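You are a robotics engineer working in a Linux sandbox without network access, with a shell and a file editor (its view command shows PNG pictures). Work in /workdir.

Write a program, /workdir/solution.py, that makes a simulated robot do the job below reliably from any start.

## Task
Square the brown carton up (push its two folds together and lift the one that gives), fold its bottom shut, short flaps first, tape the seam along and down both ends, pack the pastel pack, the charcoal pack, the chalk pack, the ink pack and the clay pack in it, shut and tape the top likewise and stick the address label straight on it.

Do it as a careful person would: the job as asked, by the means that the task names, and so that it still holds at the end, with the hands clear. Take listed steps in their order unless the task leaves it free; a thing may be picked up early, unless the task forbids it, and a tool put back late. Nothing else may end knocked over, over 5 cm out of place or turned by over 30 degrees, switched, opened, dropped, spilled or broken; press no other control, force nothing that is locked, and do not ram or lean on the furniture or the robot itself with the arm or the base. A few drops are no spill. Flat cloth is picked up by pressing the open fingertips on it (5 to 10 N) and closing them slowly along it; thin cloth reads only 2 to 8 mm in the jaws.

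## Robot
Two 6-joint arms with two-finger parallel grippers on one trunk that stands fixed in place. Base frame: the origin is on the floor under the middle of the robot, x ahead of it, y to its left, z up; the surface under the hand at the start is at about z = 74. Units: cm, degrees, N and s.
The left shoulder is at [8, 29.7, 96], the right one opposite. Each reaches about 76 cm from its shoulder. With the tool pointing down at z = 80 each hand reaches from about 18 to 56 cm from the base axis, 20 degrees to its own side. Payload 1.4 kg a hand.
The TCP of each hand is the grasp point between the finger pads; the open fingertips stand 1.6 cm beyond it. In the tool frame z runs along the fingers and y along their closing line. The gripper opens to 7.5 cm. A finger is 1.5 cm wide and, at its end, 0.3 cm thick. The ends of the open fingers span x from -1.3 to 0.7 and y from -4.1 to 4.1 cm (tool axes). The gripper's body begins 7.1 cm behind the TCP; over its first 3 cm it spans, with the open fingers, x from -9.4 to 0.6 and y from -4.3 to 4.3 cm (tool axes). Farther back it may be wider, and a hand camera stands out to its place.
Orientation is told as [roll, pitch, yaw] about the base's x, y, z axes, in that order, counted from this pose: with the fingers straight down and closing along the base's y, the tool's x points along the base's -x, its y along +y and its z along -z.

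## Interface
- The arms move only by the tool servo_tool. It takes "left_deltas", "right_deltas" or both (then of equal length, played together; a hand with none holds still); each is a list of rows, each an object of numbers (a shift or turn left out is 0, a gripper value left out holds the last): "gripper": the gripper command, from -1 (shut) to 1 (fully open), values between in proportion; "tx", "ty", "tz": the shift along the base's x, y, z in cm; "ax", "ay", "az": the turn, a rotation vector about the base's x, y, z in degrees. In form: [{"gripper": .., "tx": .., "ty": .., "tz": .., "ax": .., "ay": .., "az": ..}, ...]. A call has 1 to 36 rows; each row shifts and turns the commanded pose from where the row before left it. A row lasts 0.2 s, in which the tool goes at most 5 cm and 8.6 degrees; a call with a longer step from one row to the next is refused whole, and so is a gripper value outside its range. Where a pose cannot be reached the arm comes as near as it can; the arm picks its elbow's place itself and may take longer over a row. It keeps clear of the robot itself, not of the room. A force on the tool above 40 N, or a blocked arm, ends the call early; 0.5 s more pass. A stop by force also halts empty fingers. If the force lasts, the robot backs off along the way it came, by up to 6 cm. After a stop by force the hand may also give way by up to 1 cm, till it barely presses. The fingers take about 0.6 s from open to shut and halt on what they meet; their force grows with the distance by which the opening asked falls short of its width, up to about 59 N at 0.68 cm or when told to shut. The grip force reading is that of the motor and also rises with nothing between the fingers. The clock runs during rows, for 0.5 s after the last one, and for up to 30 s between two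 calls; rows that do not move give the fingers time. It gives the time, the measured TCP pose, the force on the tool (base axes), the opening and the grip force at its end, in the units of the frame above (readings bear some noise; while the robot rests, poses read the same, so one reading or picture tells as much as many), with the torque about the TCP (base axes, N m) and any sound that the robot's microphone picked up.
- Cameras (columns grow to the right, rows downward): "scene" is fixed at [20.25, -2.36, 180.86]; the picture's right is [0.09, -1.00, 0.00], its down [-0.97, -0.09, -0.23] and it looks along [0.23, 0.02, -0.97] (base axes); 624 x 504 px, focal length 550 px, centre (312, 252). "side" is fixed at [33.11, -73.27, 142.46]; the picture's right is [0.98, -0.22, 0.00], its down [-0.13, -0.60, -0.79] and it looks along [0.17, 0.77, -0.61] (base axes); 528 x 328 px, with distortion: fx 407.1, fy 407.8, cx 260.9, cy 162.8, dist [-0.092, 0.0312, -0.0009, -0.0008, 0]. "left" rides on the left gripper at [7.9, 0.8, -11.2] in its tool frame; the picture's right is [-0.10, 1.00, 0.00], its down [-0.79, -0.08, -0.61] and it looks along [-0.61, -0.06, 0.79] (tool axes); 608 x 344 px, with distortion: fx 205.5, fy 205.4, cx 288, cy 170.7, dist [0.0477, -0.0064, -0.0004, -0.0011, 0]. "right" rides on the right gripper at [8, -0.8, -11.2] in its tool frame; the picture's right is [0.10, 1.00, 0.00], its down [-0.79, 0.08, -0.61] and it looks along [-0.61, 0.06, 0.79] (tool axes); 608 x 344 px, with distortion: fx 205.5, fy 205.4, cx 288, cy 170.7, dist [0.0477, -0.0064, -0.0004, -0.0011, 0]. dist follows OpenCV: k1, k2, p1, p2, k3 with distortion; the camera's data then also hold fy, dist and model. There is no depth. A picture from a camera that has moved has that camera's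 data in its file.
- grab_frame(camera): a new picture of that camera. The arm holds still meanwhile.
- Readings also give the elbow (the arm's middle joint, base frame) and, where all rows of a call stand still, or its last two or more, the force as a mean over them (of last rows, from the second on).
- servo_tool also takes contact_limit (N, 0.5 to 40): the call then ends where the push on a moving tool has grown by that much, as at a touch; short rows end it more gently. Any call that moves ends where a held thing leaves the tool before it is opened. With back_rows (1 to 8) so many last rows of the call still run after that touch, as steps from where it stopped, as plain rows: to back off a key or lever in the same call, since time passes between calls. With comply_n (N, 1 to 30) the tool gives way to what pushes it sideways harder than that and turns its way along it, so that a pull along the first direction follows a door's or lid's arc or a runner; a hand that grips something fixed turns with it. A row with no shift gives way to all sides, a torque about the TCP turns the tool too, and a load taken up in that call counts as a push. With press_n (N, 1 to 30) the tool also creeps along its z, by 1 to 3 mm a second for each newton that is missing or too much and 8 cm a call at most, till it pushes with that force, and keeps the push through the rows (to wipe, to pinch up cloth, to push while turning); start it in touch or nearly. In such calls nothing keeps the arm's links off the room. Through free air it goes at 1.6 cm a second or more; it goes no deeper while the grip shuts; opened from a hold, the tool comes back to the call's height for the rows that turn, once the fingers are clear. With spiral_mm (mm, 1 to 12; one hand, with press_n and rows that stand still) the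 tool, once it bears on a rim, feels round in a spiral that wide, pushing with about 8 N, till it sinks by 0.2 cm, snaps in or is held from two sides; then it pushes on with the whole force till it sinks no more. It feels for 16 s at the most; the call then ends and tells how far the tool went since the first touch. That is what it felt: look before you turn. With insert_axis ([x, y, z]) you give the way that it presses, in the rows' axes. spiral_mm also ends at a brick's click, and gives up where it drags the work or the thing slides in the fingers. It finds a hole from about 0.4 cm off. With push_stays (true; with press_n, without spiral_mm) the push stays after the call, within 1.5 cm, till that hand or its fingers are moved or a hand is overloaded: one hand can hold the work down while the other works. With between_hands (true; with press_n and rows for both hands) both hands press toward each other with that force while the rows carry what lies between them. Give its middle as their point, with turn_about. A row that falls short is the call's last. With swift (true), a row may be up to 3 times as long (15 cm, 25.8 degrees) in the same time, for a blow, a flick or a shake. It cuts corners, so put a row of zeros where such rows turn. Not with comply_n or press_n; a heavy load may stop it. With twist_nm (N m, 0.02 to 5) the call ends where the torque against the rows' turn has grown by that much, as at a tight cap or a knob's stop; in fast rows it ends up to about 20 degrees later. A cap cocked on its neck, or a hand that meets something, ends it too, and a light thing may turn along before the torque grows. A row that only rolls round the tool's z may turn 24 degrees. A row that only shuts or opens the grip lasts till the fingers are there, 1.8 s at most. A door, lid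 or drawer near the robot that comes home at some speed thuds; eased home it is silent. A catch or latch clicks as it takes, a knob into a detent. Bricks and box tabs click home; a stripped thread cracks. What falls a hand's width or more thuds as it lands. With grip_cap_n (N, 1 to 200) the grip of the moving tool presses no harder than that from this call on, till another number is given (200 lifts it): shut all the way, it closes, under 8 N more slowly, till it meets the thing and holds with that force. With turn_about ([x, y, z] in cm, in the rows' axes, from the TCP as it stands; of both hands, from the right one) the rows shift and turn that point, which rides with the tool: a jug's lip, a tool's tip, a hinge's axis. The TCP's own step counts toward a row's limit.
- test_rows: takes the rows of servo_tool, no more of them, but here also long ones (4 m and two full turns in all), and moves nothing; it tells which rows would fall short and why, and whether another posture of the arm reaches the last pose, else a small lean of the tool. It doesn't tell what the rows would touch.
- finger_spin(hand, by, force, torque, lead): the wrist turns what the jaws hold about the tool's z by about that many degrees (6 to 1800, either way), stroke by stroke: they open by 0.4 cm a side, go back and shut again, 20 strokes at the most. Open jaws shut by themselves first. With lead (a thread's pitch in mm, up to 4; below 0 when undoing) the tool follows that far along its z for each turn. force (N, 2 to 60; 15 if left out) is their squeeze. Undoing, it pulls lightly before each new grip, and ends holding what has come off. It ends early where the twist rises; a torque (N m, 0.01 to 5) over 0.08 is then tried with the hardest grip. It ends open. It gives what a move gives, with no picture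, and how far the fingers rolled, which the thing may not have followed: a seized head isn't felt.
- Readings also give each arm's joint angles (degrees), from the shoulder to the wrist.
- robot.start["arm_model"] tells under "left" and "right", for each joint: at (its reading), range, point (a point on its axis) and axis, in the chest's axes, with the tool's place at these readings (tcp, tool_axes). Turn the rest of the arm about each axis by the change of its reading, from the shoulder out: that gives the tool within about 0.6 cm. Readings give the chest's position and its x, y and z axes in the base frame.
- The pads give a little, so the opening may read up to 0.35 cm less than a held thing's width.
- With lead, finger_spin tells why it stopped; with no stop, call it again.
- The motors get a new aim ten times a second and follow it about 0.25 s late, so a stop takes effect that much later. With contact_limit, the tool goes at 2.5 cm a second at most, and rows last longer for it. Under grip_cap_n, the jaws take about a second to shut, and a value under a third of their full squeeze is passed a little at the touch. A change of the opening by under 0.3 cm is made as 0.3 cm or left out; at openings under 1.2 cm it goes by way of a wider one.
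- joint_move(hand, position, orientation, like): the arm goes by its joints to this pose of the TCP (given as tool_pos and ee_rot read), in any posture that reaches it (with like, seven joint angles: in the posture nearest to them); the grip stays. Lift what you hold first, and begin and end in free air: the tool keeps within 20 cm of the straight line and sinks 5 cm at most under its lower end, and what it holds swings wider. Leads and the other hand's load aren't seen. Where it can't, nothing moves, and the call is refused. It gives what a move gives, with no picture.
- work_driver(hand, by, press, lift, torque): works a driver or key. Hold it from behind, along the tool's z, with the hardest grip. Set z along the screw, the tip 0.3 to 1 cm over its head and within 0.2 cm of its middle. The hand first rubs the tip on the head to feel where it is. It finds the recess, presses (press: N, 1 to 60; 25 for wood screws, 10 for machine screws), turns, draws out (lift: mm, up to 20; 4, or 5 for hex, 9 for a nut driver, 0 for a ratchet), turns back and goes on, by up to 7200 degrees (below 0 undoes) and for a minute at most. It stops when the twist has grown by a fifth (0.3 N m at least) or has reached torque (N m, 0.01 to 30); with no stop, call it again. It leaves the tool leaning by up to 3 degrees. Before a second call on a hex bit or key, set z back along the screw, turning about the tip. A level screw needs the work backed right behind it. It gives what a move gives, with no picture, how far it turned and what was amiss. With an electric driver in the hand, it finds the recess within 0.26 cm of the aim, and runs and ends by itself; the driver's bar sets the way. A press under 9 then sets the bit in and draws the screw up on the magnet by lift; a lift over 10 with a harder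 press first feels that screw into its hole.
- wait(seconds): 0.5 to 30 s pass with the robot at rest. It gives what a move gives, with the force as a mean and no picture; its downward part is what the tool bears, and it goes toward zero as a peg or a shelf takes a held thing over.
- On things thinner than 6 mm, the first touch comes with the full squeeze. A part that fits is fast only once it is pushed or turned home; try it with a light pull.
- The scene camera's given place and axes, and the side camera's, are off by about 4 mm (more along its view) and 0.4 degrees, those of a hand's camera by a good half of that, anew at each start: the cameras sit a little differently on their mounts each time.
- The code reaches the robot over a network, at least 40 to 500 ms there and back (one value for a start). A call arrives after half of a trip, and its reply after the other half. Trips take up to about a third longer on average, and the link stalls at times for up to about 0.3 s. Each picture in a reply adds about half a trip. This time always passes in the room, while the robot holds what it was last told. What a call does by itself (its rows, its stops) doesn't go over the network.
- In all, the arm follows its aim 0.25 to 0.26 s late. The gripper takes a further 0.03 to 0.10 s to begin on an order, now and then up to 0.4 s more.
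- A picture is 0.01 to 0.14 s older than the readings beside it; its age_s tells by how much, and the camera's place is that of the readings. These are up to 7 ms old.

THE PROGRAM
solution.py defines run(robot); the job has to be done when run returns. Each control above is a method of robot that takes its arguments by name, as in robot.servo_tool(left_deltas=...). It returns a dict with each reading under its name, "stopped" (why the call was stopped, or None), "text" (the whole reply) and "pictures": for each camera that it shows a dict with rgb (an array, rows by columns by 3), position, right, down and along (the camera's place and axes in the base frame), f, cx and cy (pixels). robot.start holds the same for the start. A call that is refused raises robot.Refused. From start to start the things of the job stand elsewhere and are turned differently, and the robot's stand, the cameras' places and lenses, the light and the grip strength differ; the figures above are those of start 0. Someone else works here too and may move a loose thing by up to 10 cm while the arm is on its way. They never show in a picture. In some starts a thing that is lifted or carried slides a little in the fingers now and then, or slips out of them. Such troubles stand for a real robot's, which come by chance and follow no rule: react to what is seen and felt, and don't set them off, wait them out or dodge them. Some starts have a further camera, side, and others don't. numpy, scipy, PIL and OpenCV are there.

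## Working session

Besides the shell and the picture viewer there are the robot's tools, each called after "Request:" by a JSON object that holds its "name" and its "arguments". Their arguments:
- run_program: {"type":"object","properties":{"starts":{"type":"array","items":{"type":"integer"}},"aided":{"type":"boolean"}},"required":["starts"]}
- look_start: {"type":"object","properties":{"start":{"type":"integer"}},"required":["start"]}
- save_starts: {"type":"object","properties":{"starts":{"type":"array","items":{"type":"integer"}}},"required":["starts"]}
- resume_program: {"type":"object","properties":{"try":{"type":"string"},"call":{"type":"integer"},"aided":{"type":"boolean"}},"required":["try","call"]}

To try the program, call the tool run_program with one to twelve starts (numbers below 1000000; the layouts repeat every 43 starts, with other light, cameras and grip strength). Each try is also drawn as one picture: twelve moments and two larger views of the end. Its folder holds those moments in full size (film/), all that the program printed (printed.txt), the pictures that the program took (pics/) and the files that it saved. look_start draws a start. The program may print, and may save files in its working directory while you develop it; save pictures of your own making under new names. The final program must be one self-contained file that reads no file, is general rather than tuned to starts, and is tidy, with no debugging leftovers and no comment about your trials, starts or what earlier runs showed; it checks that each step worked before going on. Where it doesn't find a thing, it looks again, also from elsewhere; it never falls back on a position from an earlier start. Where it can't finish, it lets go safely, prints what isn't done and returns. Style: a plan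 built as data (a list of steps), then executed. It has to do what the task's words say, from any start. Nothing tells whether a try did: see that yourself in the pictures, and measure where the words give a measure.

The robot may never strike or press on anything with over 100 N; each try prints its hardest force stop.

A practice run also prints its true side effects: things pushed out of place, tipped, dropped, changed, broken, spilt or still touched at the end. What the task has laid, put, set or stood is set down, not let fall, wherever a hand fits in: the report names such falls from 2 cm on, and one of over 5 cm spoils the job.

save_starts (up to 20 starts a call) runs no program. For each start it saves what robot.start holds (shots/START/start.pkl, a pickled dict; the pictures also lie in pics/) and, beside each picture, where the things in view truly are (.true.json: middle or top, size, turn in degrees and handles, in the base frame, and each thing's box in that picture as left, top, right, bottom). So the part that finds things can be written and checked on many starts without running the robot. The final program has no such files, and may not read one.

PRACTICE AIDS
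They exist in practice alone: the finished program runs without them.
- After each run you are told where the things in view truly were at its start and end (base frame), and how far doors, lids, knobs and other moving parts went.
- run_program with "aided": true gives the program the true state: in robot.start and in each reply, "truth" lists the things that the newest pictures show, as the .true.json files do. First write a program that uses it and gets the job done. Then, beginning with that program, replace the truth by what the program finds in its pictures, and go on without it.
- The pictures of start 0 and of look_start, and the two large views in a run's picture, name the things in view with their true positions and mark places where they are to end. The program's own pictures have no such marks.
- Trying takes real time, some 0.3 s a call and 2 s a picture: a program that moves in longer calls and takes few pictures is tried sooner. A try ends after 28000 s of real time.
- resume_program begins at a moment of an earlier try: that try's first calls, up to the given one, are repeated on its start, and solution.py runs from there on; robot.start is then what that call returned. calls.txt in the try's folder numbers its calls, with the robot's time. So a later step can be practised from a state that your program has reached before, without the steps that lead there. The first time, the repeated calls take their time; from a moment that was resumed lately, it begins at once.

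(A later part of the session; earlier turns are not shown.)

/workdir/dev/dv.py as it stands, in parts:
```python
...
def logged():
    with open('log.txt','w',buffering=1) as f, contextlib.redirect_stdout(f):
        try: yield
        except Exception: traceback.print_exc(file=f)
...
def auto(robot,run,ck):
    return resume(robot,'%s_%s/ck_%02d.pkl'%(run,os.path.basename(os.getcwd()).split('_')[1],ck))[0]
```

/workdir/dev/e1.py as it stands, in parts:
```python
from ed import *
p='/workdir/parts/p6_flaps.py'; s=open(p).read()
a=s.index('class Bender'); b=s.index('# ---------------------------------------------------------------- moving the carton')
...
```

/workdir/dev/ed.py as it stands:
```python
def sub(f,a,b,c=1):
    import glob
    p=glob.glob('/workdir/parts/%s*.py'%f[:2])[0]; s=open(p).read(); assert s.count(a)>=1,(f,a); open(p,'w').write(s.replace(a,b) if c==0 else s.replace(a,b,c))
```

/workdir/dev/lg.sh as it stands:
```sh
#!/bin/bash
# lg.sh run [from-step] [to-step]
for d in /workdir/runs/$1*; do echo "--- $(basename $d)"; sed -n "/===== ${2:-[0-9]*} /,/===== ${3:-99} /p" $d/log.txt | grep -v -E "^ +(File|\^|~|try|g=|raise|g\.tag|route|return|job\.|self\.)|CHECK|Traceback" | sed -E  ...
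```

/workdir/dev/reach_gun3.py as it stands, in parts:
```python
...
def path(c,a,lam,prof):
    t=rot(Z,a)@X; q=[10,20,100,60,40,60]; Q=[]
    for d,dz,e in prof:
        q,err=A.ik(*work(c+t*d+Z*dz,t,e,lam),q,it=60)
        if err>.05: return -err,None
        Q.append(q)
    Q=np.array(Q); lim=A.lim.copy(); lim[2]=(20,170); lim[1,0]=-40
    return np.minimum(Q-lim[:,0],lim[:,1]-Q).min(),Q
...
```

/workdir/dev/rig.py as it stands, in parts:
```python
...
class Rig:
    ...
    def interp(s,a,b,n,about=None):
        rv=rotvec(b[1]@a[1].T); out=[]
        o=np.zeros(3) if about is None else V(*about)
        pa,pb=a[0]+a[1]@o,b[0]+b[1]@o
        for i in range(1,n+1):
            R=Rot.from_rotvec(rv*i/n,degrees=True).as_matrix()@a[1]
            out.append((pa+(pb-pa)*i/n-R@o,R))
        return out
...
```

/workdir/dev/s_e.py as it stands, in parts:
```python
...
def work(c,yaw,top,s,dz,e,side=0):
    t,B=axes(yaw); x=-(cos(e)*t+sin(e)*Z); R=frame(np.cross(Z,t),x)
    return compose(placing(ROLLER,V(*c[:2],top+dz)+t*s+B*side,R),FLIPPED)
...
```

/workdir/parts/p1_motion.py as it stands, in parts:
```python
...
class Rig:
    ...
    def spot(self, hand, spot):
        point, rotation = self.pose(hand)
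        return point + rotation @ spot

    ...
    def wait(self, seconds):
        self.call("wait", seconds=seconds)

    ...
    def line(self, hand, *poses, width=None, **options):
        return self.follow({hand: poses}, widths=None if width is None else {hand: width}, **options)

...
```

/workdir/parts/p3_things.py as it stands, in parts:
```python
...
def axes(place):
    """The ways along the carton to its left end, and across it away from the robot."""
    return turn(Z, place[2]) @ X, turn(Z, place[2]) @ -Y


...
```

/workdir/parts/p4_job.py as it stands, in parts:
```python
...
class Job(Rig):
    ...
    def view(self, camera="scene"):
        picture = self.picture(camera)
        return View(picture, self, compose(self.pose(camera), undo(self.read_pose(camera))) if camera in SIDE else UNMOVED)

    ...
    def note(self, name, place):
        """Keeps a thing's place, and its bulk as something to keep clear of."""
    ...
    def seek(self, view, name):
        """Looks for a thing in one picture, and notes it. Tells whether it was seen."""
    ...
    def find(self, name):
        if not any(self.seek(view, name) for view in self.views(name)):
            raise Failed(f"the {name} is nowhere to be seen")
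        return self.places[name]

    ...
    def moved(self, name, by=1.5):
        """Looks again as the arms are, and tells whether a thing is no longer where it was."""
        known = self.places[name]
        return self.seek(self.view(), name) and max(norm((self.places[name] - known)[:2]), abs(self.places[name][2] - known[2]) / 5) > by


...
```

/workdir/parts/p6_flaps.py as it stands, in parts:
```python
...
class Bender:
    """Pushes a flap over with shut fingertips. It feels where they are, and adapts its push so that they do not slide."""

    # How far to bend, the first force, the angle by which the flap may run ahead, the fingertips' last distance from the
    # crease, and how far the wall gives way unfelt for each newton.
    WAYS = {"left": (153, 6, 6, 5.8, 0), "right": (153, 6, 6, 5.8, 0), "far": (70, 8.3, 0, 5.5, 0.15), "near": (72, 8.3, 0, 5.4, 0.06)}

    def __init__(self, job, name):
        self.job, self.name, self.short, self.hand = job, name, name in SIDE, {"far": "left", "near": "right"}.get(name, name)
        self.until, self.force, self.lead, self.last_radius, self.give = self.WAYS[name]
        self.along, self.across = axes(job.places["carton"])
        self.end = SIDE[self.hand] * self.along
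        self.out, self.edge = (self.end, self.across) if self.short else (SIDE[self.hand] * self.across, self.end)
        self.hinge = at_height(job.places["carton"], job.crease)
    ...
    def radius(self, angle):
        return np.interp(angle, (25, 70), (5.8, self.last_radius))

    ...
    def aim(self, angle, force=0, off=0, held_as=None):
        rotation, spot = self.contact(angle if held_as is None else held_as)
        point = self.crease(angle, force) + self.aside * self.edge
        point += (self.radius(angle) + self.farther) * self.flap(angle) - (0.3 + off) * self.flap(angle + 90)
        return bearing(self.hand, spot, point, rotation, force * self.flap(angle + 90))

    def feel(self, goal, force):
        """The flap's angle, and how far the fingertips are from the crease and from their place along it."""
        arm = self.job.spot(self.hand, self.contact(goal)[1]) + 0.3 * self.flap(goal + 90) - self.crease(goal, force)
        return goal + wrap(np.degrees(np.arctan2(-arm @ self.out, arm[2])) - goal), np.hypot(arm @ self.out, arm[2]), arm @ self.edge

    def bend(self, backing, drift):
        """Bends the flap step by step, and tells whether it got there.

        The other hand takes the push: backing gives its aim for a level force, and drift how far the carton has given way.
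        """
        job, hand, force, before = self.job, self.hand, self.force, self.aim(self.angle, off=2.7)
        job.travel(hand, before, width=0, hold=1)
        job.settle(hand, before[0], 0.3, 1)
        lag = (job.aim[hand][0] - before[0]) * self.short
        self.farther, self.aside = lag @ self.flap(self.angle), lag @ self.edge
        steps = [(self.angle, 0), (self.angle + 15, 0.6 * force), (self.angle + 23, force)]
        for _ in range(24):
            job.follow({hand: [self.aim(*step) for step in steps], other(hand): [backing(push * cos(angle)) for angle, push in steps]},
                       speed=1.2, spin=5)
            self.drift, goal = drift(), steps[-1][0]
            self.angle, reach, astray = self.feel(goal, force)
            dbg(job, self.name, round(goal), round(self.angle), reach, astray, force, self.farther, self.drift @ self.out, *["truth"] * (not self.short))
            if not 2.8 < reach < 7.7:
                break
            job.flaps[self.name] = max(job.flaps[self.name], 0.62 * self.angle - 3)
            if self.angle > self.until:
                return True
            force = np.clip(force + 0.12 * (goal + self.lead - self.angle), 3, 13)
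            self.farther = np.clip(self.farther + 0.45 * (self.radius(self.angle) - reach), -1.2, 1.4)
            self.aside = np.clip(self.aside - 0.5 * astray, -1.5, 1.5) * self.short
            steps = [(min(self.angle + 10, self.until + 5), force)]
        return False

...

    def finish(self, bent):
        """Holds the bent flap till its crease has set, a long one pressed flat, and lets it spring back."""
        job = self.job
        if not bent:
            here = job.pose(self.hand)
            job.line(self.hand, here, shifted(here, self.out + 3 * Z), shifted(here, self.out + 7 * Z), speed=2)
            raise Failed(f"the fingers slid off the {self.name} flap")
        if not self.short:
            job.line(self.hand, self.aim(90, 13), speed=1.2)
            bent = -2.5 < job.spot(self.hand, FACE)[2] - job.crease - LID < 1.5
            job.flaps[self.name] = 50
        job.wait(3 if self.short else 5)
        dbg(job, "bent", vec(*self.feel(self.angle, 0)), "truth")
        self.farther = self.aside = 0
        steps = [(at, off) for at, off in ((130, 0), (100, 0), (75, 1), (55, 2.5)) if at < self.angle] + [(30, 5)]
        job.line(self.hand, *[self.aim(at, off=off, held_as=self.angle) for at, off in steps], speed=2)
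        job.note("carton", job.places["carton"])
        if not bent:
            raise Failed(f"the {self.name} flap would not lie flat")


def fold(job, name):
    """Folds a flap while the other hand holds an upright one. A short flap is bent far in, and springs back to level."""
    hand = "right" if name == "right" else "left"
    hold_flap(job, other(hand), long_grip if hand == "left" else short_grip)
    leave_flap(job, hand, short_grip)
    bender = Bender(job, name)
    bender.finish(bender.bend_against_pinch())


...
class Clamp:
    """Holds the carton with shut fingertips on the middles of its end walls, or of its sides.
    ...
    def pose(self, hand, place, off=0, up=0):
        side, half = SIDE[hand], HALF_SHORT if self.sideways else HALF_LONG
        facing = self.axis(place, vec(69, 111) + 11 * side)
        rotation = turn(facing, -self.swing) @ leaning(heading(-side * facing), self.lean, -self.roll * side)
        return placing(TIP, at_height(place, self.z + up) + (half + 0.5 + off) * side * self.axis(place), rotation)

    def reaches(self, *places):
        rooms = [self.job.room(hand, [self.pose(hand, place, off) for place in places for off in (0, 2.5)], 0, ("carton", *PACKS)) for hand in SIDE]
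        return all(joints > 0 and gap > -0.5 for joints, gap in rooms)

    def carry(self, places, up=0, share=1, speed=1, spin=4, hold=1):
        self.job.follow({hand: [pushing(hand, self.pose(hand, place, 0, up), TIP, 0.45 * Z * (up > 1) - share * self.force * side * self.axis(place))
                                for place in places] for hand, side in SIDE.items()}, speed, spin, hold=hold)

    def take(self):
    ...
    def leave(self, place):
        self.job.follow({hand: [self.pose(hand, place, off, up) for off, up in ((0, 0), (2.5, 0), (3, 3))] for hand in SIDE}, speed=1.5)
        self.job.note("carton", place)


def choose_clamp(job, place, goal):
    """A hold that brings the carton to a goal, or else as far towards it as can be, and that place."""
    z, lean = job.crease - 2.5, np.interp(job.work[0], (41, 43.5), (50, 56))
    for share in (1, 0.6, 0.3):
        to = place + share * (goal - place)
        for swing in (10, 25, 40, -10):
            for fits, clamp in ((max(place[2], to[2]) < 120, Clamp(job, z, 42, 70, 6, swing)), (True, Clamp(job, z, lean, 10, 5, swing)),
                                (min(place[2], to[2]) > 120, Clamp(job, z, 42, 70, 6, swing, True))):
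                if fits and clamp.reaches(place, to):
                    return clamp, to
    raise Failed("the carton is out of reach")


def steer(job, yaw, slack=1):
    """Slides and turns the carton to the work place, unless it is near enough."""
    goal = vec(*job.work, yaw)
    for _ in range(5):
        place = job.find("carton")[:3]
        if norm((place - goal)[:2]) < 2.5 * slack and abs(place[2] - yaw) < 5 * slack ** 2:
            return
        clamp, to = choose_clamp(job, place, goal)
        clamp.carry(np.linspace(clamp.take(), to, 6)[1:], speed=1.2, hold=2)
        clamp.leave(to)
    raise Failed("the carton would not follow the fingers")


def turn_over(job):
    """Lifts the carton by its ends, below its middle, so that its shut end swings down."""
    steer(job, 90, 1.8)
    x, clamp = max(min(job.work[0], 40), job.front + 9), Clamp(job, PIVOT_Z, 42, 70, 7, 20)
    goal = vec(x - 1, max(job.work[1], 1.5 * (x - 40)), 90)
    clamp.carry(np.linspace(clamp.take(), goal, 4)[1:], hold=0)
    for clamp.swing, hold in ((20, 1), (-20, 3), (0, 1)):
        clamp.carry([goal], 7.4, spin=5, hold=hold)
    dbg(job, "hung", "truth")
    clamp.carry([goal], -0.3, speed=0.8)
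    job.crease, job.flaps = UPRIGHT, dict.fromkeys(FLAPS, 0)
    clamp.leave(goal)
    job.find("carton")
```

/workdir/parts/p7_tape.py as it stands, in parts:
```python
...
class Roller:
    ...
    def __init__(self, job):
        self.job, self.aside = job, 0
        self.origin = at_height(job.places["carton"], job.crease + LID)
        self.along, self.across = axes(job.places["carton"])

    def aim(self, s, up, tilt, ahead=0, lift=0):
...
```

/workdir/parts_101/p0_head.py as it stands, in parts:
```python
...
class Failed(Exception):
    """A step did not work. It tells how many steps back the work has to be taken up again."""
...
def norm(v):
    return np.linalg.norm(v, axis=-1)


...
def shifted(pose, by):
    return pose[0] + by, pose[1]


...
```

Request:
{"name": "resume_program", "arguments": {"try": "107_start10", "call": 425, "aided": true}}

```text
start 10: the program ran to its end; ended at 1145 s after 266 calls; force stops 0; side effects: none; picture: runs/112_start10/film.png
truly, at the start (base frame, cm): pastel pack middle [45.5, 27.9, 75.2], turned -41.0 degrees; brown carton inside top [46.0, 10.5, 81.8], turned -90.0 degrees; charcoal pack middle [39.3, 36.5, 75.1], turned 92.0 degrees; chalk pack middle [70.9, 8.3, 75.4], turned -44.0 degrees; ink pack middle [67.8, 23.8, 76.0], turned 157.0 degrees; clay pack middle [72.0, 36.3, 75.2], turned 91.0 degrees; address label middle [74.5, -16.0, 81.5], turned -90.0 degrees; brown carton back bottom flap middle [41.6, -4.5, 75.1], turned to 0.0 degrees (shut 90.0, open 0.0); brown carton right bottom flap middle [42.0, -8.0, 74.4], turned to -0.0 degrees (shut 90.0, open 0.0); brown carton back wall middle [50.5, -4.5, 75.1], turned to 178.0 degrees (shut 90.0, open 0.0); brown carton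 right wall middle [50.5, -8.0, 74.4], turned to 2.0 degrees (shut 90.0, open 0.0); brown carton front bottom flap middle [41.6, 10.5, 74.2], turned to 0.0 degrees (shut 90.0, open 0.0); brown carton left bottom flap middle [42.0, 14.0, 74.8], turned to 0.0 degrees (shut 90.0, open 0.0); red tape gun middle [52.4, -24.6, 76.9], turned 2.0 degrees; brown carton right top flap middle [59.0, -8.0, 74.4], turned to -0.0 degrees (shut 90.0, open 0.0); brown carton back top flap middle [59.4, -4.5, 75.1], turned to 0.0 degrees (shut 90.0, open 0.0)
truly, at the end (base frame, cm): brown carton middle [38.0, -4.0, 79.2], turned 144.0 degrees; pastel pack middle [43.2, 3.7, 75.9], turned -127.0 degrees; brown carton inside top [42.5, 2.2, 74.8], turned 144.0 degrees; charcoal pack middle [39.7, -0.7, 75.8], turned 54.0 degrees; chalk pack middle [40.6, 0.0, 78.4], turned -128.0 degrees; ink pack middle [44.6, 5.2, 79.1], turned -126.0 degrees; clay pack middle [39.7, -0.1, 81.0], turned 143.0 degrees; address label middle [74.5, -16.0, 81.5], turned -90.0 degrees; brown carton right wall middle [33.3, 9.0, 79.2], turned to 87.6 degrees (shut 90.0, open 0.0); brown carton left wall middle [51.3, -4.2, 79.2], turned to 87.6 degrees (shut 90.0, open 0.0); brown carton right top flap middle [36.4, 6.8, 83.3], turned to 98.6 degrees (shut 90.0, open 0.0); brown carton left top flap middle [48.2, -2.1, 83.3], turned to 99.3 degrees (shut 90.0, open 0.0); brown carton left bottom flap middle [48.2, -2.1, 74.5], turned to 89.7 degrees (shut 90.0, open 0.0); brown carton front top flap middle [39.7, -1.6, 86.7], turned to 50.8 degrees (shut 90.0, open 0.0); brown carton back top flap middle [45.5, 7.2, 87.6], turned to 29.8 degrees (shut 90.0, open 0.0); brown carton front bottom flap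 middle [40.3, -0.9, 74.2], turned to 90.0 degrees (shut 90.0, open 0.0)
truly, parts that move: brown carton back bottom flap turns from 90 (shut) to 0 (open) degrees: 0 at the start, 0 to 90.4 on the way, 90 at the end; brown carton right bottom flap turns from 90 (shut) to 0 (open) degrees: -0 at the start, -0 to 96.5 on the way, 89.7 at the end; brown carton back wall turns from 90 (shut) to 0 (open) degrees: 178 at the start, 92.3 to 178 on the way, 92.4 at the end; brown carton right wall turns from 90 (shut) to 0 (open) degrees: 2 at the start, 2 to 87.7 on the way, 87.6 at the end; brown carton front bottom flap turns from 90 (shut) to 0 (open) degrees: 0 at the start, 0 to 90.4 on the way, 90 at the end; brown carton left bottom flap turns from 90 (shut) to 0 (open) degrees: 0 at the start, 0 to 91.9 on the way, 89.7 at the end; brown carton right top flap turns from 90 (shut) to 0 (open) degrees: -0 at the start, -1.2 to 166.5 on the way, 98.6 at the end; brown carton back top flap turns from 90 (shut) to 0 (open) degrees: 0 at the start, -1.1 to 60.4 on the way, 29.8 at the end
```

```bash
cd /workdir; dev/lg.sh 112
```

```text
--- 112_start10
===== 18 pack the chalk pack
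[426 t711] seek chalk [70.8 8.5 45.8] err [-0.1 0.2 -0.2]
[427 t711] seek carton [39.9 3.2 90.1 92.9] err [-0.3 0.2 1.1] shear 87 bb90 fb90 rb90
[429 t723] seek near chalk [71.2 7.6 45.9] err [0.3 -0.7 -0.1]
[432 t730] drag chalk [70.8 8.5 45.8] [-16.9 19.5 0. ] 41.0 [-39.6 -21.4 82.6] 
[442 t742] dragged chalk [54.9 26.4 79.3] | [55.5 27.6 75.4] yaw 46 tilt 0
[443 t742] seek near chalk [55.5 27.2 46.6] err [0. -0.4 0.6]
[445 t749] seek near chalk [55.2 26.9 46.4] err [-0.3 -0.7 0.4]
[453 t758] seized chalk [46.4, 5, 0] 5.2 -0.3 | s 24.9 b 14.8 z [74.0, 76.8] yaw -43 tilt 0
[456 t766] seek carton [39.9 3.1 89.6 91.9] err [-0.3 0.1 0.6] shear 87 fb90 rb90
[463 t775] stowed chalk 0.8 [-2.3 2.7 3.3] | s -0.2 b -3.5 z [77.1, 80.8] yaw 3 tilt 8
[467 t783] seek carton [38.2 3.1 88.4 91.7] err [-0.3 0.2 1.4] shear 87 bb90 fb90 rb90
[470 t783] berth chalk [-0.2 -3.3] | s -0.2 b -3.3 z [76.9, 79.9] yaw 2 tilt 2
===== 19 pack the ink pack
[471 t783] seek ink [68.2 24.6 240.5] err [0.1 0.2 -0.5]
[472 t783] seek carton [38.2 3.1 88.4 91.9] err [-0.3 0.2 1.4] shear 87 bb90 fb90 rb90
[474 t791] seek near ink [68.9 25. 240.8] err [0.8 0.6 -0.2]
[477 t797] drag ink [68.2 24.6 240.5] [-12.3 1.4 0. ] 30.0 [26.8 -22.5 -107.1] 
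[484 t806] dragged ink [57.7 26.8 80. ] | [57.3 26.2 76. ] yaw 241 tilt 0
[485 t806] seek near ink [57.8 26.5 241.7] err [0.5 0.3 0.7]
[487 t810] seek near ink [58.1 26.4 241.2] err [0.8 0.2 0.2]
[496 t821] seized ink [241.2, -5, 0] 4.1 0 | s 24.2 b 17.8 z [74.0, 78.0] yaw -26 tilt 0
[499 t828] seek carton [38.3 3. 88.5 91.9] err [-0.2 0.2 1.5] shear 87 bb90 rb90
[506 t837] stowed ink -0.4 [-1.4 -0.4 3.5] | s -0.2 b 4.1 z [77.1, 81.7] yaw 0 tilt 7
[510 t845] seek carton [39.4 2.9 89.6 91.8] err [-0.2 0.2 0.6] shear 87 bb90 fb90 rb90
[513 t845] berth ink [-0.3 3.8] | s -0.2 b 3.6 z [77.1, 81.1] yaw 1 tilt 0
===== 20 pack the clay pack
[514 t845] seek clay [72.2 36.6 182.3] err [0.2 0.3 1.3]
[515 t845] seek carton [39.4 2.9 90.1 92.3] err [-0.2 0.3 1.1] shear 87 bb90 fb90 rb90
[517 t852] seek near clay [72.5 37.2 180.9] err [0.5 0.9 -0.1]
[520 t858] drag clay [72.2 36.6 182.3] [-16.3 -0.6 0. ] 39.0 [36.3 -25.1 -95. ] 
[528 t868] dragged clay [58.6 37. 78.6] | [57.3 35.8 75.2] yaw 181 tilt 0
[529 t868] seek near clay [57.7 36.4 180.4] err [0.4 0.6 -0.6]
[531 t875] seek near clay [56.9 36.1 181.3] err [-0.4 0.3 0.3]
[540 t886] seized clay [361.3, 10, 0] 4.5 0.2 | s 33.9 b 17.0 z [74.0, 76.4] yaw -88 tilt 0
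[543 t893] seek carton [39.3 2.9 88.3 94.9] err [-0.3 0.2 -0.7] shear 87 fb90 rb90
[550 t901] stowed clay 0.5 [0.1 -0.1 3.8] | s 0.6 b -3.3 z [79.9, 83.1] yaw -90 tilt 7
[554 t908] seek carton [39.4 2.9 89.6 91.9] err [-0.2 0.2 0.6] shear 87 bb90 fb90 rb90
[557 t908] berth clay [0.5 -3.3] | s 0.6 b -3.5 z [79.6, 82.4] yaw -90 tilt 3
===== 21 fold the top's right short flap
[558 t908] seek carton [39.4 2.9 90. 92.4] err [-0.2 0.3 1. ] shear 87 bb90 fb90 rb90
[560 t914] seek carton [39.4 2.9 89.6 91.7] err [-0.2 0.2 0.6] shear 87 bb90 fb90 rb90
[564 t920] hold left 0.3 | c [39.4 2.8 79.2] yaw 87 shear 88 bb90 fb90 rb90
[567 t928] right 23 23 5.8 0.3 6 -0.1 0.3 
[568 t929] right 33 31 5.8 0.3 6.7 -0.1 0.3 
[569 t931] right 41 42 5.8 0.4 7.7 -0.1 0.3 
[570 t932] right 52 61 5.8 0.6 8.3 -0.1 0.3 
[571 t934] right 71 77 5.6 0.2 7.9 -0.1 0.2 
[572 t935] right 87 88 5.3 -0.0 8.0 -0.1 0.1 
[573 t937] right 98 108 5.0 -0.5 8.5 0.2 -0.0 
[574 t938] right 118 147 5.9 -2.0 8.0 0.5 -0.1 
[575 t939] right 157 169 6.2 0.1 5.3 0.5 -0.1 
[578 t944] bent [170.3 6.1 0.1] | c [39.4 2.8 79.2] yaw 87 shear 88 bb90 fb90 lb90 lt168
===== 22 fold the top's left short flap
[583 t955] hold right 0.3 | c [39.4 2.8 79.2] yaw 87 shear 88 lb90 lt100 rb90
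[588 t965] left 23 23 6.1 -0.3 6 0.3 0.0 
[589 t966] left 33 33 5.8 -0.2 6.8 0.1 0.1 
[590 t968] left 43 47 5.8 -0.0 7.4 0.1 0.1 
[591 t970] left 57 67 5.8 0.4 7.6 0.1 0.0 
[592 t972] left 77 83 5.7 0.2 7.2 0.2 0.0 
[593 t973] left 93 97 5.6 0.3 7.2 0.2 0.0 
[594 t974] left 107 120 5.3 -0.5 7.5 0.3 -0.0 
[595 t975] left 130 152 6.0 -1.1 6.6 0.5 -0.1 
[596 t977] left 158 167 6.3 -0.8 4.7 0.4 -0.1 
[599 t981] bent [169.1 6.3 -0.7] | c [39.5 3. 79.2] yaw 88 shear 88 bb90 fb90 lt100 rb90 rt166
===== 23 fold the top's far long flap
[604 t993] far 23 34 4.8 1.1 8.3 0.0 0.1 | c [39.1 3.2 79.4] yaw 89 shear 88 bb90 bt39 lb90 lt100 rt99
[606 t994] far 44 70 7.1 0.6 7.0 0.4 0.2 | c [39.2 3.2 79.2] yaw 89 shear 88 bb90 bt30 fb90 lt100 rt99
[608 t996] far 75 88 7.0 0.8 3.9 -0.3 0.0 | c [39.2 3.2 79.2] yaw 89 shear 88 bb90 bt30 fb90 lt100 rt99
[612 t1005] bent [109.4 9. 1.8] | c [40. 3.2 79.2] yaw 88 shear 88 bb90 bt58 fb90 lt100 rt99
===== 24 fold the top's near long flap
[615 t1012] seek carton [39.8 3.4 89.9 91. ] err [-0.3 0.1 1.9] shear 87 bb90 bt22 fb90 lb90 lt100 rt99
[624 t1028] near 23 35 6.5 0.5 8.3 0.0 0.9 | c [39.6 3.4 79.2] yaw 95 shear 88 bb90 bt46 fb90 ft22 lb90 lt100 rt99
[626 t1030] near 45 43 5.7 0.4 6.9 -0.4 0.7 | c [39.6 3.4 79.2] yaw 95 shear 88 bb90 bt46 ft30 lb90 lt100 rt99
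[628 t1031] near 53 48 4.8 0.4 7.1 -0.4 0.7 | c [39.6 3.4 79.2] yaw 95 shear 88 bb90 bt46 fb90 ft33 lt100 rt99
[630 t1032] near 58 53 4.6 0.3 7.7 -0.0 0.7 | c [39.6 3.4 79.2] yaw 95 shear 88 bb90 bt46 fb90 ft37 lt100 rt99
[632 t1034] near 63 59 4.7 0.3 8.3 0.4 0.7 | c [39.6 3.4 79.2] yaw 95 shear 88 bb90 bt46 fb90 ft45 lt100 rt99
[634 t1035] near 69 67 4.9 0.3 8.8 0.7 0.7 | c [39.6 3.4 79.2] yaw 95 shear 88 bb90 bt46 fb90 ft55 lt100 rt99
[636 t1037] near 77 77 4.9 0.4 9.0 1.0 0.7 | c [39.6 3.4 79.2] yaw 95 shear 88 bb90 bt45 fb90 ft68 lt100 rt99
[640 t1046] bent [95.9 5.6 0.5] | c [39.6 3.4 79.2] yaw 95 shear 88 bb90 bt30 fb90 ft91 lb90 lt100 rt99
===== 25 turn the top to the gun
[642 t1049] seek carton [39.5 3.6 96.6 91.7] err [-0.2 0.2 1.6] shear 87 bb90 bt30 ft53 lb90 lt100 rt99
[645 t1057] seek carton [39.6 3.7 96.2 90.2] err [-0.1 0.3 1.2] shear 87 bt30 fb90 ft53 lb90 lt100 rt99
[652 t1069] seek carton [42.3 1.6 137.1 90.1] err [-0.2 0.3 1.1] shear 87 bt30 fb90 ft52 lb90 lt100 rt99
[655 t1076] seek carton [42.3 1.6 137.1 90. ] err [-0.2 0.3 1.1] shear 87 bb90 bt30 ft52 lb90 lt100 rt99
[662 t1087] seek carton [42.4 2.1 140.1 90.1] err [-0.2 0.3 1.1] shear 87 bt30 ft52 lb90 lt100 rt99
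[665 t1094] seek carton [42.4 2.1 140.1 89.9] err [-0.2 0.3 1.1] shear 87 bt30 fb90 ft52 lb90 lt100 rt99
[672 t1104] seek carton [42.5 2.4 142.9 90. ] err [-0.2 0.3 0.9] shear 87 bt30 ft52 lb90 lt99 rt99
[675 t1114] seek carton [42.5 2.4 142.9 90. ] err [-0.2 0.3 0.9] shear 87 bt30 ft52 lb90 lt99 rt99
[682 t1124] seek carton [42.3 2.6 144.5 90. ] err [-0.2 0.2 0.5] shear 87 bt30 ft52 lb90 lt99 rt99
[685 t1134] seek carton [42.3 2.6 144.5 90. ] err [-0.2 0.2 0.5] shear 87 bt30 fb90 ft52 lb90 lt99 rt99
TROUBLE [691] Failed steer:268
the carton would not follow the fingers
```

```bash
cd /workdir/dev; export OMP_NUM_THREADS=1; grep CHECK ../runs/112_start10/log.txt | tr '\n' ' '; python3 - <<'E'
from ed import sub
sub('p6','''        self.along, self.across = axes(job.places["carton"])
        self.end = SIDE''','''        self.give = self.give if job.crease == BOTTOM_UP else min(self.give, 0.05)
        self.along, self.across = axes(job.places["carton"])
        self.end = SIDE''')
sub('p6','''return np.interp(angle, (25, 70), (5.8, self.last_radius))''','''return np.interp(angle, (25, 70), (5.8 if self.short else 5.6, self.last_radius))''')
sub('p6','''            if not 2.8 < reach < 7.7:''','''            if not 2.8 < reach < 7.7 or not self.short and self.angle > goal + 20 and reach > 6.3:''')
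sub('p6','''            bent = -2.5 < job.spot(self.hand, FACE)[2] - job.crease - LID < 1.5
            job.flaps[self.name] = 50
''','''            bent = -1.8 < job.spot(self.hand, FACE)[2] - job.crease - LID < 1.5
            job.flaps[self.name] = 50 if bent else 30
''')
sub('p6','''    z, lean = job.crease - 2.5, np.interp(job.work[0], (41, 43.5), (50, 56))''','''    z, lean, force = job.crease - 2.5, np.interp(job.work[0], (41, 43.5), (50, 56)), 5.5 if job.crease == BOTTOM_UP else 8''')
sub('p6','''            for fits, clamp in ((max(place[2], to[2]) < 120, Clamp(job, z, 42, 70, 6, swing)), (True, Clamp(job, z, lean, 10, 5, swing)),
                                (min(place[2], to[2]) > 120, Clamp(job, z, 42, 70, 6, swing, True))):''','''            for fits, clamp in ((max(place[2], to[2]) < 120, Clamp(job, z, 42, 70, force, swing)),
                                (min(place[2], to[2]) > 120, Clamp(job, z, 42, 70, force, swing, True)), (True, Clamp(job, z, lean, 10, force, swing))):''')
sub('p6','''    """Slides and turns the carton to the work place, unless it is near enough."""
    goal = vec(*job.work, yaw)
    for _ in range(5):
        place = job.find("carton")[:3]
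        if norm((place - goal)[:2]) < 2.5 * slack and abs(place[2] - yaw) < 5 * slack ** 2:
            return
        clamp, to = choose_clamp(job, place, goal)
''','''    """Slides and turns the carton to the work place, unless it is near enough. As far as it trailed the fingers, they then lead it."""
    goal, to = vec(*job.work, yaw), None
    for _ in range(6):
        place = job.find("carton")[:3]
        if norm((place - goal)[:2]) < 2.5 * slack and abs(place[2] - yaw) < 5 * slack ** 2:
            return
        lead = 0 if to is None else np.clip(0.6 * (to - place), (-1.5, -1.5, -9), (1.5, 1.5, 9)) * ((to - place) * (goal - place) > 0)
        clamp, to = choose_clamp(job, place, goal + lead)
''')
E
cat > /workdir/solution.py <<'E'
import sys; sys.path.insert(0,'/workdir/dev'); from dv import *
def run(robot):
  with logged():
    g=auto(robot,'112',22); go(g,23,patience=0)
E
```

```text
CHECKPOINT 18 call 470 t 783.5 CHECKPOINT 19 call 513 t 845.4 CHECKPOINT 20 call 557 t 908.9 CHECKPOINT 21 call 579 t 948.1 CHECKPOINT 22 call 600 t 985.4 CHECKPOINT 23 call 613 t 1008.8 CHECKPOINT 24 call 641 t 1049.7 
```

Request:
{"name": "resume_program", "arguments": {"try": "112_start10", "call": 600, "aided": true}}

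```text
start 10: the program ran to its end; ended at 1012 s after 15 calls; force stops 0; side effects: parcel front top is still touched; parcel back top is still touched; picture: runs/113_start10/film.png
truly, at the start (base frame, cm): pastel pack middle [45.5, 27.9, 75.2], turned -41.0 degrees; brown carton inside top [46.0, 10.5, 81.8], turned -90.0 degrees; charcoal pack middle [39.3, 36.5, 75.1], turned 92.0 degrees; chalk pack middle [70.9, 8.3, 75.4], turned -44.0 degrees; ink pack middle [67.8, 23.8, 76.0], turned 157.0 degrees; clay pack middle [72.0, 36.3, 75.2], turned 91.0 degrees; address label middle [74.5, -16.0, 81.5], turned -90.0 degrees; brown carton back bottom flap middle [41.6, -4.5, 75.1], turned to 0.0 degrees (shut 90.0, open 0.0); brown carton right bottom flap middle [42.0, -8.0, 74.4], turned to -0.0 degrees (shut 90.0, open 0.0); brown carton back wall middle [50.5, -4.5, 75.1], turned to 178.0 degrees (shut 90.0, open 0.0); brown carton right wall middle [50.5, -8.0, 74.4], turned to 2.0 degrees (shut 90.0, open 0.0); brown carton front bottom flap middle [41.6, 10.5, 74.2], turned to 0.0 degrees (shut 90.0, open 0.0); brown carton left bottom flap middle [42.0, 14.0, 74.8], turned to 0.0 degrees (shut 90.0, open 0.0); red tape gun middle [52.4, -24.6, 76.9], turned 2.0 degrees; brown carton right top flap middle [59.0, -8.0, 74.4], turned to -0.0 degrees (shut 90.0, open 0.0); brown carton back top flap middle [59.4, -4.5, 75.1], turned to 0.0 degrees (shut 90.0, open 0.0)
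truly, at the end (base frame, cm): brown carton middle [31.6, 3.0, 79.2], turned 89.0 degrees; pastel pack middle [40.9, 3.1, 75.9], turned 179.0 degrees; brown carton inside top [39.3, 2.9, 74.8], turned 89.0 degrees; charcoal pack middle [35.3, 3.4, 75.8], turned -1.0 degrees; chalk pack middle [36.1, 2.9, 78.4], turned -179.0 degrees; ink pack middle [42.8, 3.2, 79.1], turned -179.0 degrees; clay pack middle [35.6, 3.7, 81.0], turned 89.0 degrees; address label middle [74.5, -16.0, 81.5], turned -90.0 degrees; brown carton back top flap middle [47.0, 3.3, 88.1], turned to -0.8 degrees (shut 90.0, open 0.0); brown carton front top flap middle [31.6, 3.0, 88.1], turned to -0.4 degrees (shut 90.0, open 0.0); brown carton left top flap middle [39.0, -4.3, 83.3], turned to 99.7 degrees (shut 90.0, open 0.0); brown carton left wall middle [39.1, -8.0, 79.2], turned to 87.7 degrees (shut 90.0, open 0.0); brown carton right top flap middle [39.6, 10.6, 83.3], turned to 98.9 degrees (shut 90.0, open 0.0); brown carton back wall middle [47.0, 3.3, 79.2], turned to 92.3 degrees (shut 90.0, open 0.0); brown carton left bottom flap middle [39.0, -4.2, 74.5], turned to 89.7 degrees (shut 90.0, open 0.0); brown carton front bottom flap middle [35.4, 2.9, 74.2], turned to 90.0 degrees (shut 90.0, open 0.0)
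truly, parts that move: brown carton back bottom flap turns from 90 (shut) to 0 (open) degrees: 0 at the start, 0 to 90.3 on the way, 90 at the end; brown carton right bottom flap turns from 90 (shut) to 0 (open) degrees: -0 at the start, -0 to 90 on the way, 89.7 at the end; brown carton back wall turns from 90 (shut) to 0 (open) degrees: 178 at the start, 92.3 to 178 on the way, 92.3 at the end; brown carton right wall turns from 90 (shut) to 0 (open) degrees: 2 at the start, 2 to 87.7 on the way, 87.7 at the end; brown carton front bottom flap turns from 90 (shut) to 0 (open) degrees: 0 at the start, 0 to 90.3 on the way, 90 at the end; brown carton left bottom flap turns from 90 (shut) to 0 (open) degrees: 0 at the start, 0 to 89.9 on the way, 89.7 at the end; brown carton right top flap turns from 90 (shut) to 0 (open) degrees: -0 at the start, -1.3 to 166.4 on the way, 98.9 at the end; brown carton back top flap turns from 90 (shut) to 0 (open) degrees: 0 at the start, -1.1 to 74.8 on the way, -0.8 at the end
```

```bash
cd /workdir; dev/lg.sh 113 | sed -E 's/ (bb90|fb90|lb90|rb90)//g; s/shear [0-9]+//'
```

```text
--- 113_start10
===== 23 fold the top's far long flap
[604 t994] far 23 31 4.8 0.9 8.3 0.0 0.3 | c [39.3 3.1 79.3] yaw 89  bt30 lt100 rt99
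[606 t996] far 41 54 5.0 1.0 7.4 0.3 0.2 | c [39.2 3.2 79.3] yaw 89  bt49 lt100 rt99
[608 t997] far 64 69 4.9 0.9 5.8 0.6 0.1 | c [39.2 3.2 79.2] yaw 89  bt63 lt100 rt99
[610 t999] far 75 77 5.0 0.8 5.2 0.9 0.0 | c [39.2 3.2 79.2] yaw 89  bt73 lt100 rt99
[614 t1008] bent [110. 10. 2.3] | c [39.3 3.2 79.2] yaw 89  bt75 lt100 rt104
TROUBLE [615] Failed fold:168 > finish:159
the far flap would not lie flat
```

```bash
cd /workdir/dev; export OMP_NUM_THREADS=1; python3 - <<'E'
from ed import sub
p='/workdir/parts/p6_flaps.py'; s=open(p).read()
a=s.index('    def finish(self, bent):'); b=s.index('def fold(job, name):')
new='''    def finish(self, bent):
        """Holds the bent flap till its crease has set, and lets it spring back."""
        job = self.job
        if not bent:
            here = job.pose(self.hand)
            job.line(self.hand, here, shifted(here, 4 * Z), shifted(here, self.out + 9 * Z), speed=2)
            raise Failed(f"the fingers slid off the {self.name} flap")
        job.wait(3 if self.short else 5)
        dbg(job, "bent", vec(*self.feel(self.angle, 0)), "truth")
        self.farther = self.aside = 0
        steps = [(at, off) for at, off in ((130, 0), (100, 0), (75, 1), (55, 2.5)) if at < self.angle] + [(30, 5)]
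        job.line(self.hand, *[self.aim(at, off=off, held_as=self.angle) for at, off in steps], speed=2)
        job.note("carton", job.places["carton"])


'''
open(p,'w').write(s[:a]+new+s[b:])
sub('p6','"far": (70, 8.3, 0, 5.5, 0.15), "near": (72, 8.3, 0, 5.4, 0.06)','"far": (87, 8.3, 3, 5.3, 0.15), "near": (87, 8.3, 3, 5.3, 0.06)')
sub('p6','self.farther = np.clip(self.farther + 0.45 * (self.radius(self.angle) - reach), -1.2, 1.4)','self.farther = np.clip(self.farther + 0.45 * (self.radius(self.angle) - reach), -1.2, 1.4 if self.short else 0.8)')
sub('p6','steps = [(min(self.angle + 10, self.until + 5), force)]','steps = [(min(self.angle + 10, self.until + 7), force)]')
E
cat > /workdir/solution.py <<'E'
import sys; sys.path.insert(0,'/workdir/dev'); from dv import *
def run(robot):
  with logged():
    g=auto(robot,'112',22); go(g,23,patience=0)
E
```

```text
(no output)
```

Request:
{"name": "resume_program", "arguments": {"try": "112_start10", "call": 600, "aided": true}}

```text
start 10: the program ran to its end; ended at 1164 s after 101 calls; force stops 0; side effects: none; picture: runs/114_start10/film.png
truly, at the start (base frame, cm): pastel pack middle [45.5, 27.9, 75.2], turned -41.0 degrees; brown carton inside top [46.0, 10.5, 81.8], turned -90.0 degrees; charcoal pack middle [39.3, 36.5, 75.1], turned 92.0 degrees; chalk pack middle [70.9, 8.3, 75.4], turned -44.0 degrees; ink pack middle [67.8, 23.8, 76.0], turned 157.0 degrees; clay pack middle [72.0, 36.3, 75.2], turned 91.0 degrees; address label middle [74.5, -16.0, 81.5], turned -90.0 degrees; brown carton back bottom flap middle [41.6, -4.5, 75.1], turned to 0.0 degrees (shut 90.0, open 0.0); brown carton right bottom flap middle [42.0, -8.0, 74.4], turned to -0.0 degrees (shut 90.0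, open 0.0); brown carton back wall middle [50.5, -4.5, 75.1], turned to 178.0 degrees (shut 90.0, open 0.0); brown carton right wall middle [50.5, -8.0, 74.4], turned to 2.0 degrees (shut 90.0, open 0.0); brown carton front bottom flap middle [41.6, 10.5, 74.2], turned to 0.0 degrees (shut 90.0, open 0.0); brown carton left bottom flap middle [42.0, 14.0, 74.8], turned to 0.0 degrees (shut 90.0, open 0.0); red tape gun middle [52.4, -24.6, 76.9], turned 2.0 degrees; brown carton right top flap middle [59.0, -8.0, 74.4], turned to -0.0 degrees (shut 90.0, open 0.0); brown carton back top flap middle [59.4, -4.5, 75.1], turned to 0.0 degrees (shut 90.0, open 0.0)
truly, at the end (base frame, cm): brown carton middle [40.3, -7.2, 79.2], turned 157.0 degrees; pastel pack middle [43.6, 1.5, 75.9], turned -113.0 degrees; brown carton inside top [43.3, -0.1, 74.8], turned 157.0 degrees; chalk pack middle [41.9, -3.1, 78.4], turned -111.0 degrees; ink pack middle [44.3, 3.3, 79.1], turned -111.0 degrees; clay pack middle [41.0, -3.2, 81.0], turned 157.0 degrees; address label middle [74.5, -16.0, 81.5], turned -90.0 degrees; brown carton back top flap middle [44.6, 4.6, 86.9], turned to 47.4 degrees (shut 90.0, open 0.0); brown carton back wall middle [45.7, 7.2, 79.2], turned to 92.3 degrees (shut 90.0, open 0.0); brown carton front top flap middle [41.5, -4.4, 86.6], turned to 52.8 degrees (shut 90.0, open 0.0); brown carton right top flap middle [36.2, 3.0, 83.3], turned to 98.7 degrees (shut 90.0, open 0.0); brown carton left top flap middle [49.8, -3.0, 83.3], turned to 99.5 degrees (shut 90.0, open 0.0); brown carton front bottom flap middle [41.8, -3.7, 74.2], turned to 90.0 degrees (shut 90.0, open 0.0); brown carton right wall middle [32.7, 4.3, 79.2], turned to 87.7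 degrees (shut 90.0, open 0.0); brown carton right bottom flap middle [36.3, 3.0, 74.5], turned to 89.7 degrees (shut 90.0, open 0.0); brown carton left wall middle [53.3, -4.4, 79.2], turned to 87.7 degrees (shut 90.0, open 0.0)
truly, parts that move: brown carton back bottom flap turns from 90 (shut) to 0 (open) degrees: 0 at the start, 0 to 90 on the way, 90 at the end; brown carton right bottom flap turns from 90 (shut) to 0 (open) degrees: -0 at the start, -0 to 89.7 on the way, 89.7 at the end; brown carton back wall turns from 90 (shut) to 0 (open) degrees: 178 at the start, 92.3 to 178 on the way, 92.3 at the end; brown carton right wall turns from 90 (shut) to 0 (open) degrees: 2 at the start, 2 to 87.7 on the way, 87.7 at the end; brown carton front bottom flap turns from 90 (shut) to 0 (open) degrees: 0 at the start, 0 to 90 on the way, 90 at the end; brown carton left bottom flap turns from 90 (shut) to 0 (open) degrees: 0 at the start, 0 to 89.7 on the way, 89.7 at the end; brown carton right top flap turns from 90 (shut) to 0 (open) degrees: -0 at the start, -0 to 98.9 on the way, 98.7 at the end; brown carton back top flap turns from 90 (shut) to 0 (open) degrees: 0 at the start, -1.1 to 83.3 on the way, 47.4 at the end
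```

```bash
cd /workdir; sed -i "s/| sed -E 's\/ +\/ \/g;/| sed -E 's\/ (bb|fb|lb|rb)90\/\/g; s\/ shear (8[6-9]|9[0-4])\/\/; s\/ +\/ \/g;/" dev/lg.sh; dev/lg.sh 114
```

```text
--- 114_start10
===== 23 fold the top's far long flap
[604 t994] far 23 31 4.8 0.9 8.3 0.0 0.3 | c [39.3 3.2 79.3] yaw 89 bt31 lt100 rt99
[606 t996] far 41 59 5.3 0.9 7.7 0.3 0.2 | c [39.2 3.2 79.2] yaw 89 bt56 lt100 rt99
[608 t997] far 69 86 6.7 0.5 5.9 0.4 0.1 | c [39.3 3.2 79.2] yaw 89 bt82 lt100 rt99
[610 t999] far 94 90 5.1 0.1 4.2 -0.2 0.0 | c [39.3 3.2 79.2] yaw 89 bt83 lt100 rt99
[613 t1006] bent [89.9 4.8 0.1] | c [39.3 3.2 79.2] yaw 89 bt83 lt100 rt99
===== 24 fold the top's near long flap
[616 t1013] seek carton [39.1 3.4 90.6 92.9] err [-0.2 0.2 1.6] bt48 lt100 rt99
[625 t1029] near 23 31 6.0 0.3 8.3 0.0 0.4 | c [39.1 3.2 79.2] yaw 90 bt52 ft22 lt100 rt99
[627 t1030] near 41 43 6.0 0.3 7.7 -0.2 0.3 | c [39.1 3.2 79.2] yaw 90 bt52 ft35 lt100 rt99
[629 t1032] near 53 54 5.9 0.3 7.8 -0.4 0.2 | c [39.1 3.2 79.2] yaw 90 bt52 ft46 lt100 rt99
[631 t1034] near 64 63 5.7 0.3 8.1 -0.6 0.1 | c [39.1 3.2 79.2] yaw 90 bt52 ft57 lt100 rt99
[633 t1035] near 73 74 5.0 0.4 8.5 -0.8 0.1 | c [39.1 3.2 79.2] yaw 90 bt52 ft67 lt100 rt99
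[635 t1037] near 84 85 4.2 0.3 8.8 -0.6 0.1 | c [39.1 3.2 79.2] yaw 90 bt52 ft78 lt100 rt99
[637 t1038] near 94 96 4.2 0.2 9.0 -0.1 0.0 | c [39.1 3.2 79.2] yaw 90 bt52 ft91 lt100 rt99
[640 t1046] bent [96.5 4.3 0.2] | c [39.1 3.2 79.2] yaw 90 bt48 ft91 lt100 rt99
===== 25 turn the top to the gun
[642 t1049] seek carton [38.9 3.4 91.1 91.7] err [-0.2 0.2 1.1] bt48 ft53 lt100 rt99
[645 t1057] seek carton [39. 3.5 90.8 91.9] err [-0.1 0.3 0.8] bt48 ft53 lt100 rt99
[652 t1070] seek carton [42.7 1.9 139.8 90.7] err [-0.2 0.3 0.8] bt48 ft53 lt100 rt99
[655 t1082] seek carton [42.7 1.9 139.7 90.7] err [-0.2 0.2 0.7] bt48 ft53 lt100 rt99
[662 t1094] seek carton [42.4 -0.9 163.9 91.7] err [-0.3 0.2 1.9] bt47 ft53 lt100 rt99
[665 t1100] seek carton [42.4 -0.9 163.7 91.5] err [-0.3 0.2 1.7] bt47 ft53 lt100 rt99
[672 t1111] seek carton [42.6 -0.2 164.4 91.8] err [-0.4 0.1 1.4] bt47 ft53 lt100 rt99
[675 t1118] seek carton [42.6 -0.1 164. 91.9] err [-0.3 0.2 1. ] bt47 ft53 lt100 rt99
[682 t1130] seek carton [42.7 -0.1 161.5 92. ] err [-0.3 0.1 0.5] bt47 ft53 lt100 rt99
[685 t1136] seek carton [42.7 -0.1 162.1 91.8] err [-0.3 0.2 1.1] bt47 ft53 lt100 rt99
[692 t1147] seek carton [42.7 0.1 159. 91.5] err [-0.4 0.2 1. ] bt47 ft53 lt100 rt99
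[695 t1153] seek carton [42.7 0. 159.3 91.7] err [-0.4 0.2 1.3] bt47 ft53 lt100 rt99
TROUBLE [701] Failed steer:264
the carton would not follow the fingers
```

```bash
cd /workdir/dev; export OMP_NUM_THREADS=1; grep CHECK ../runs/114_start10/log.txt | tr '\n' ' '; python3 - <<'E'
p='/workdir/parts/p6_flaps.py'; s=open(p).read()
a=s.index('def steer(job, yaw, slack=1):'); b=s.index('def turn_over(job):')
new='''def astray(place, goal):
    """How far a place is from a goal, in shares of what does no harm."""
    return max(norm((place - goal)[:2]) / 2.5, abs(place[2] - goal[2]) / 5)


def steer(job, yaw, slack=1):
    """Slides and turns the carton to the work place, unless it is near enough. The fingers lead it by as much as it trails."""
    goal = vec(*job.work, yaw)
    for passes in range(5):
        place = job.find("carton")[:3]
        if astray(place, goal) < slack + 0.2 * passes:
            return
        clamp, to = choose_clamp(job, place, goal)
        aim, ahead = clamp.take(), to
        for _ in range(4):
            clamp.carry(np.linspace(aim, ahead, int(astray(aim, ahead) / 3) + 2)[1:], speed=1.2, hold=2)
            job.note("carton", ahead)
            job.moved("carton")
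            place, aim = job.places["carton"][:3], ahead
            ahead = to + np.clip(aim + 0.8 * (to - place) - to, (-2.5, -2.5, -16), (2.5, 2.5, 16))
            dbg(job, "steer", clamp.lean, clamp.sideways, clamp.swing, to, aim, place)
            if astray(place, to) < 0.5 or not clamp.reaches(ahead):
                break
        clamp.leave((aim + place) / 2)
    raise Failed("the carton would not follow the fingers")


'''
open(p,'w').write(s[:a]+new+s[b:])
from ed import sub
sub('p6','''            self.angle, reach, astray = self.feel(goal, force)
            dbg(job, self.name, round(goal), round(self.angle), reach, astray, force,''','''            self.angle, reach, off = self.feel(goal, force)
            dbg(job, self.name, round(goal), round(self.angle), reach, off, force,''')
sub('p6','self.aside - 0.5 * astray','self.aside - 0.5 * off')
E
cat > /workdir/solution.py <<'E'
import sys; sys.path.insert(0,'/workdir/dev'); from dv import *
def run(robot):
  with logged():
    g=auto(robot,'114',24); go(g,25,patience=0)
E
```

```text
CHECKPOINT 23 call 614 t 1009.5 CHECKPOINT 24 call 641 t 1049.5 
```

Request:
{"name": "resume_program", "arguments": {"try": "114_start10", "call": 641, "aided": true}}

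```text
start 10: the program ran to its end; ended at 1069 s after 10 calls; force stops 0; side effects: parcel right is still touched; parcel left is still touched; picture: runs/115_start10/film.png
truly, at the start (base frame, cm): pastel pack middle [45.5, 27.9, 75.2], turned -41.0 degrees; brown carton inside top [46.0, 10.5, 81.8], turned -90.0 degrees; charcoal pack middle [39.3, 36.5, 75.1], turned 92.0 degrees; chalk pack middle [70.9, 8.3, 75.4], turned -44.0 degrees; ink pack middle [67.8, 23.8, 76.0], turned 157.0 degrees; clay pack middle [72.0, 36.3, 75.2], turned 91.0 degrees; address label middle [74.5, -16.0, 81.5], turned -90.0 degrees; brown carton back bottom flap middle [41.6, -4.5, 75.1], turned to 0.0 degrees (shut 90.0, open 0.0); brown carton right bottom flap middle [42.0, -8.0, 74.4], turned to -0.0 degrees (shut 90.0, open 0.0); brown carton back wall middle [50.5, -4.5, 75.1], turned to 178.0 degrees (shut 90.0, open 0.0); brown carton right wall middle [50.5, -8.0, 74.4], turned to 2.0 degrees (shut 90.0, open 0.0); brown carton front bottom flap middle [41.6, 10.5, 74.2], turned to 0.0 degrees (shut 90.0, open 0.0); brown carton left bottom flap middle [42.0, 14.0, 74.8], turned to 0.0 degrees (shut 90.0, open 0.0); red tape gun middle [52.4, -24.6, 76.9], turned 2.0 degrees; brown carton right top flap middle [59.0, -8.0, 74.4], turned to -0.0 degrees (shut 90.0, open 0.0); brown carton back top flap middle [59.4, -4.5, 75.1], turned to 0.0 degrees (shut 90.0, open 0.0)
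truly, at the end (base frame, cm): brown carton middle [37.5, -5.1, 79.2], turned 139.0 degrees; pastel pack middle [43.3, 2.1, 75.9], turned -131.0 degrees; brown carton inside top [42.5, 0.7, 74.8], turned 139.0 degrees; chalk pack middle [40.3, -1.7, 78.4], turned -129.0 degrees; ink pack middle [44.4, 3.6, 79.1], turned -129.0 degrees; clay pack middle [39.4, -1.6, 81.0], turned 140.0 degrees; address label middle [74.5, -16.0, 81.5], turned -90.0 degrees; brown carton left wall middle [50.7, -6.4, 79.2], turned to 87.7 degrees (shut 90.0, open 0.0); brown carton right wall middle [33.7, 8.2, 79.2], turned to 87.7 degrees (shut 90.0, open 0.0); brown carton left top flap middle [47.8, -4.0, 83.3], turned to 99.6 degrees (shut 90.0, open 0.0); brown carton right top flap middle [36.7, 5.8, 83.3], turned to 98.8 degrees (shut 90.0, open 0.0); brown carton right bottom flap middle [36.7, 5.8, 74.5], turned to 89.7 degrees (shut 90.0, open 0.0); brown carton front top flap middle [39.4, -2.8, 86.6], turned to 52.9 degrees (shut 90.0, open 0.0); brown carton back top flap middle [45.2, 4.8, 86.9], turned to 47.5 degrees (shut 90.0, open 0.0); brown carton back wall middle [47.0, 6.9, 79.2], turned to 92.3 degrees (shut 90.0, open 0.0); brown carton front bottom flap middle [39.9, -2.2, 74.2], turned to 90.0 degrees (shut 90.0, open 0.0)
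truly, parts that move: brown carton back bottom flap turns from 90 (shut) to 0 (open) degrees: 0 at the start, 0 to 90 on the way, 90 at the end; brown carton right bottom flap turns from 90 (shut) to 0 (open) degrees: -0 at the start, -0 to 89.7 on the way, 89.7 at the end; brown carton back wall turns from 90 (shut) to 0 (open) degrees: 178 at the start, 92.3 to 178 on the way, 92.3 at the end; brown carton right wall turns from 90 (shut) to 0 (open) degrees: 2 at the start, 2 to 87.7 on the way, 87.7 at the end; brown carton front bottom flap turns from 90 (shut) to 0 (open) degrees: 0 at the start, 0 to 90 on the way, 90 at the end; brown carton left bottom flap turns from 90 (shut) to 0 (open) degrees: 0 at the start, 0 to 89.7 on the way, 89.7 at the end; brown carton right top flap turns from 90 (shut) to 0 (open) degrees: -0 at the start, -0 to 98.9 on the way, 98.8 at the end; brown carton back top flap turns from 90 (shut) to 0 (open) degrees: 0 at the start, -1.1 to 83.3 on the way, 47.5 at the end
```

```bash
cd /workdir; dev/lg.sh 115
```

```text
--- 115_start10
===== 25 turn the top to the gun
[642 t1049] seek carton [39. 3.4 91.1 92.3] err [-0.1 0.2 1.1] bt48 ft53 lt100 rt99
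[645 t1057] seek carton [38.9 3.4 90.3 91.3] err [-0.2 0.2 0.3] bt48 ft53 lt100 rt99
[651 t1068] seek carton [42. 1.1 140.1 90.4] err [-0.3 0.2 1.1] bt48 ft53 lt100 rt99
TROUBLE [651] ValueError steer:270 > moved:135
operands could not be broadcast together with shapes (4,) (3,) 
```

```bash
cd /workdir/dev; python3 - <<'E'
from ed import sub
sub('p4','max(norm((self.places[name] - known)[:2]), abs','max(norm(self.places[name][:2] - known[:2]), abs')
sub('p6','''            job.moved("carton")
            place, aim''','''            job.seek(job.view(), "carton")
            place, aim''')
E
```

```text
(no output)
```

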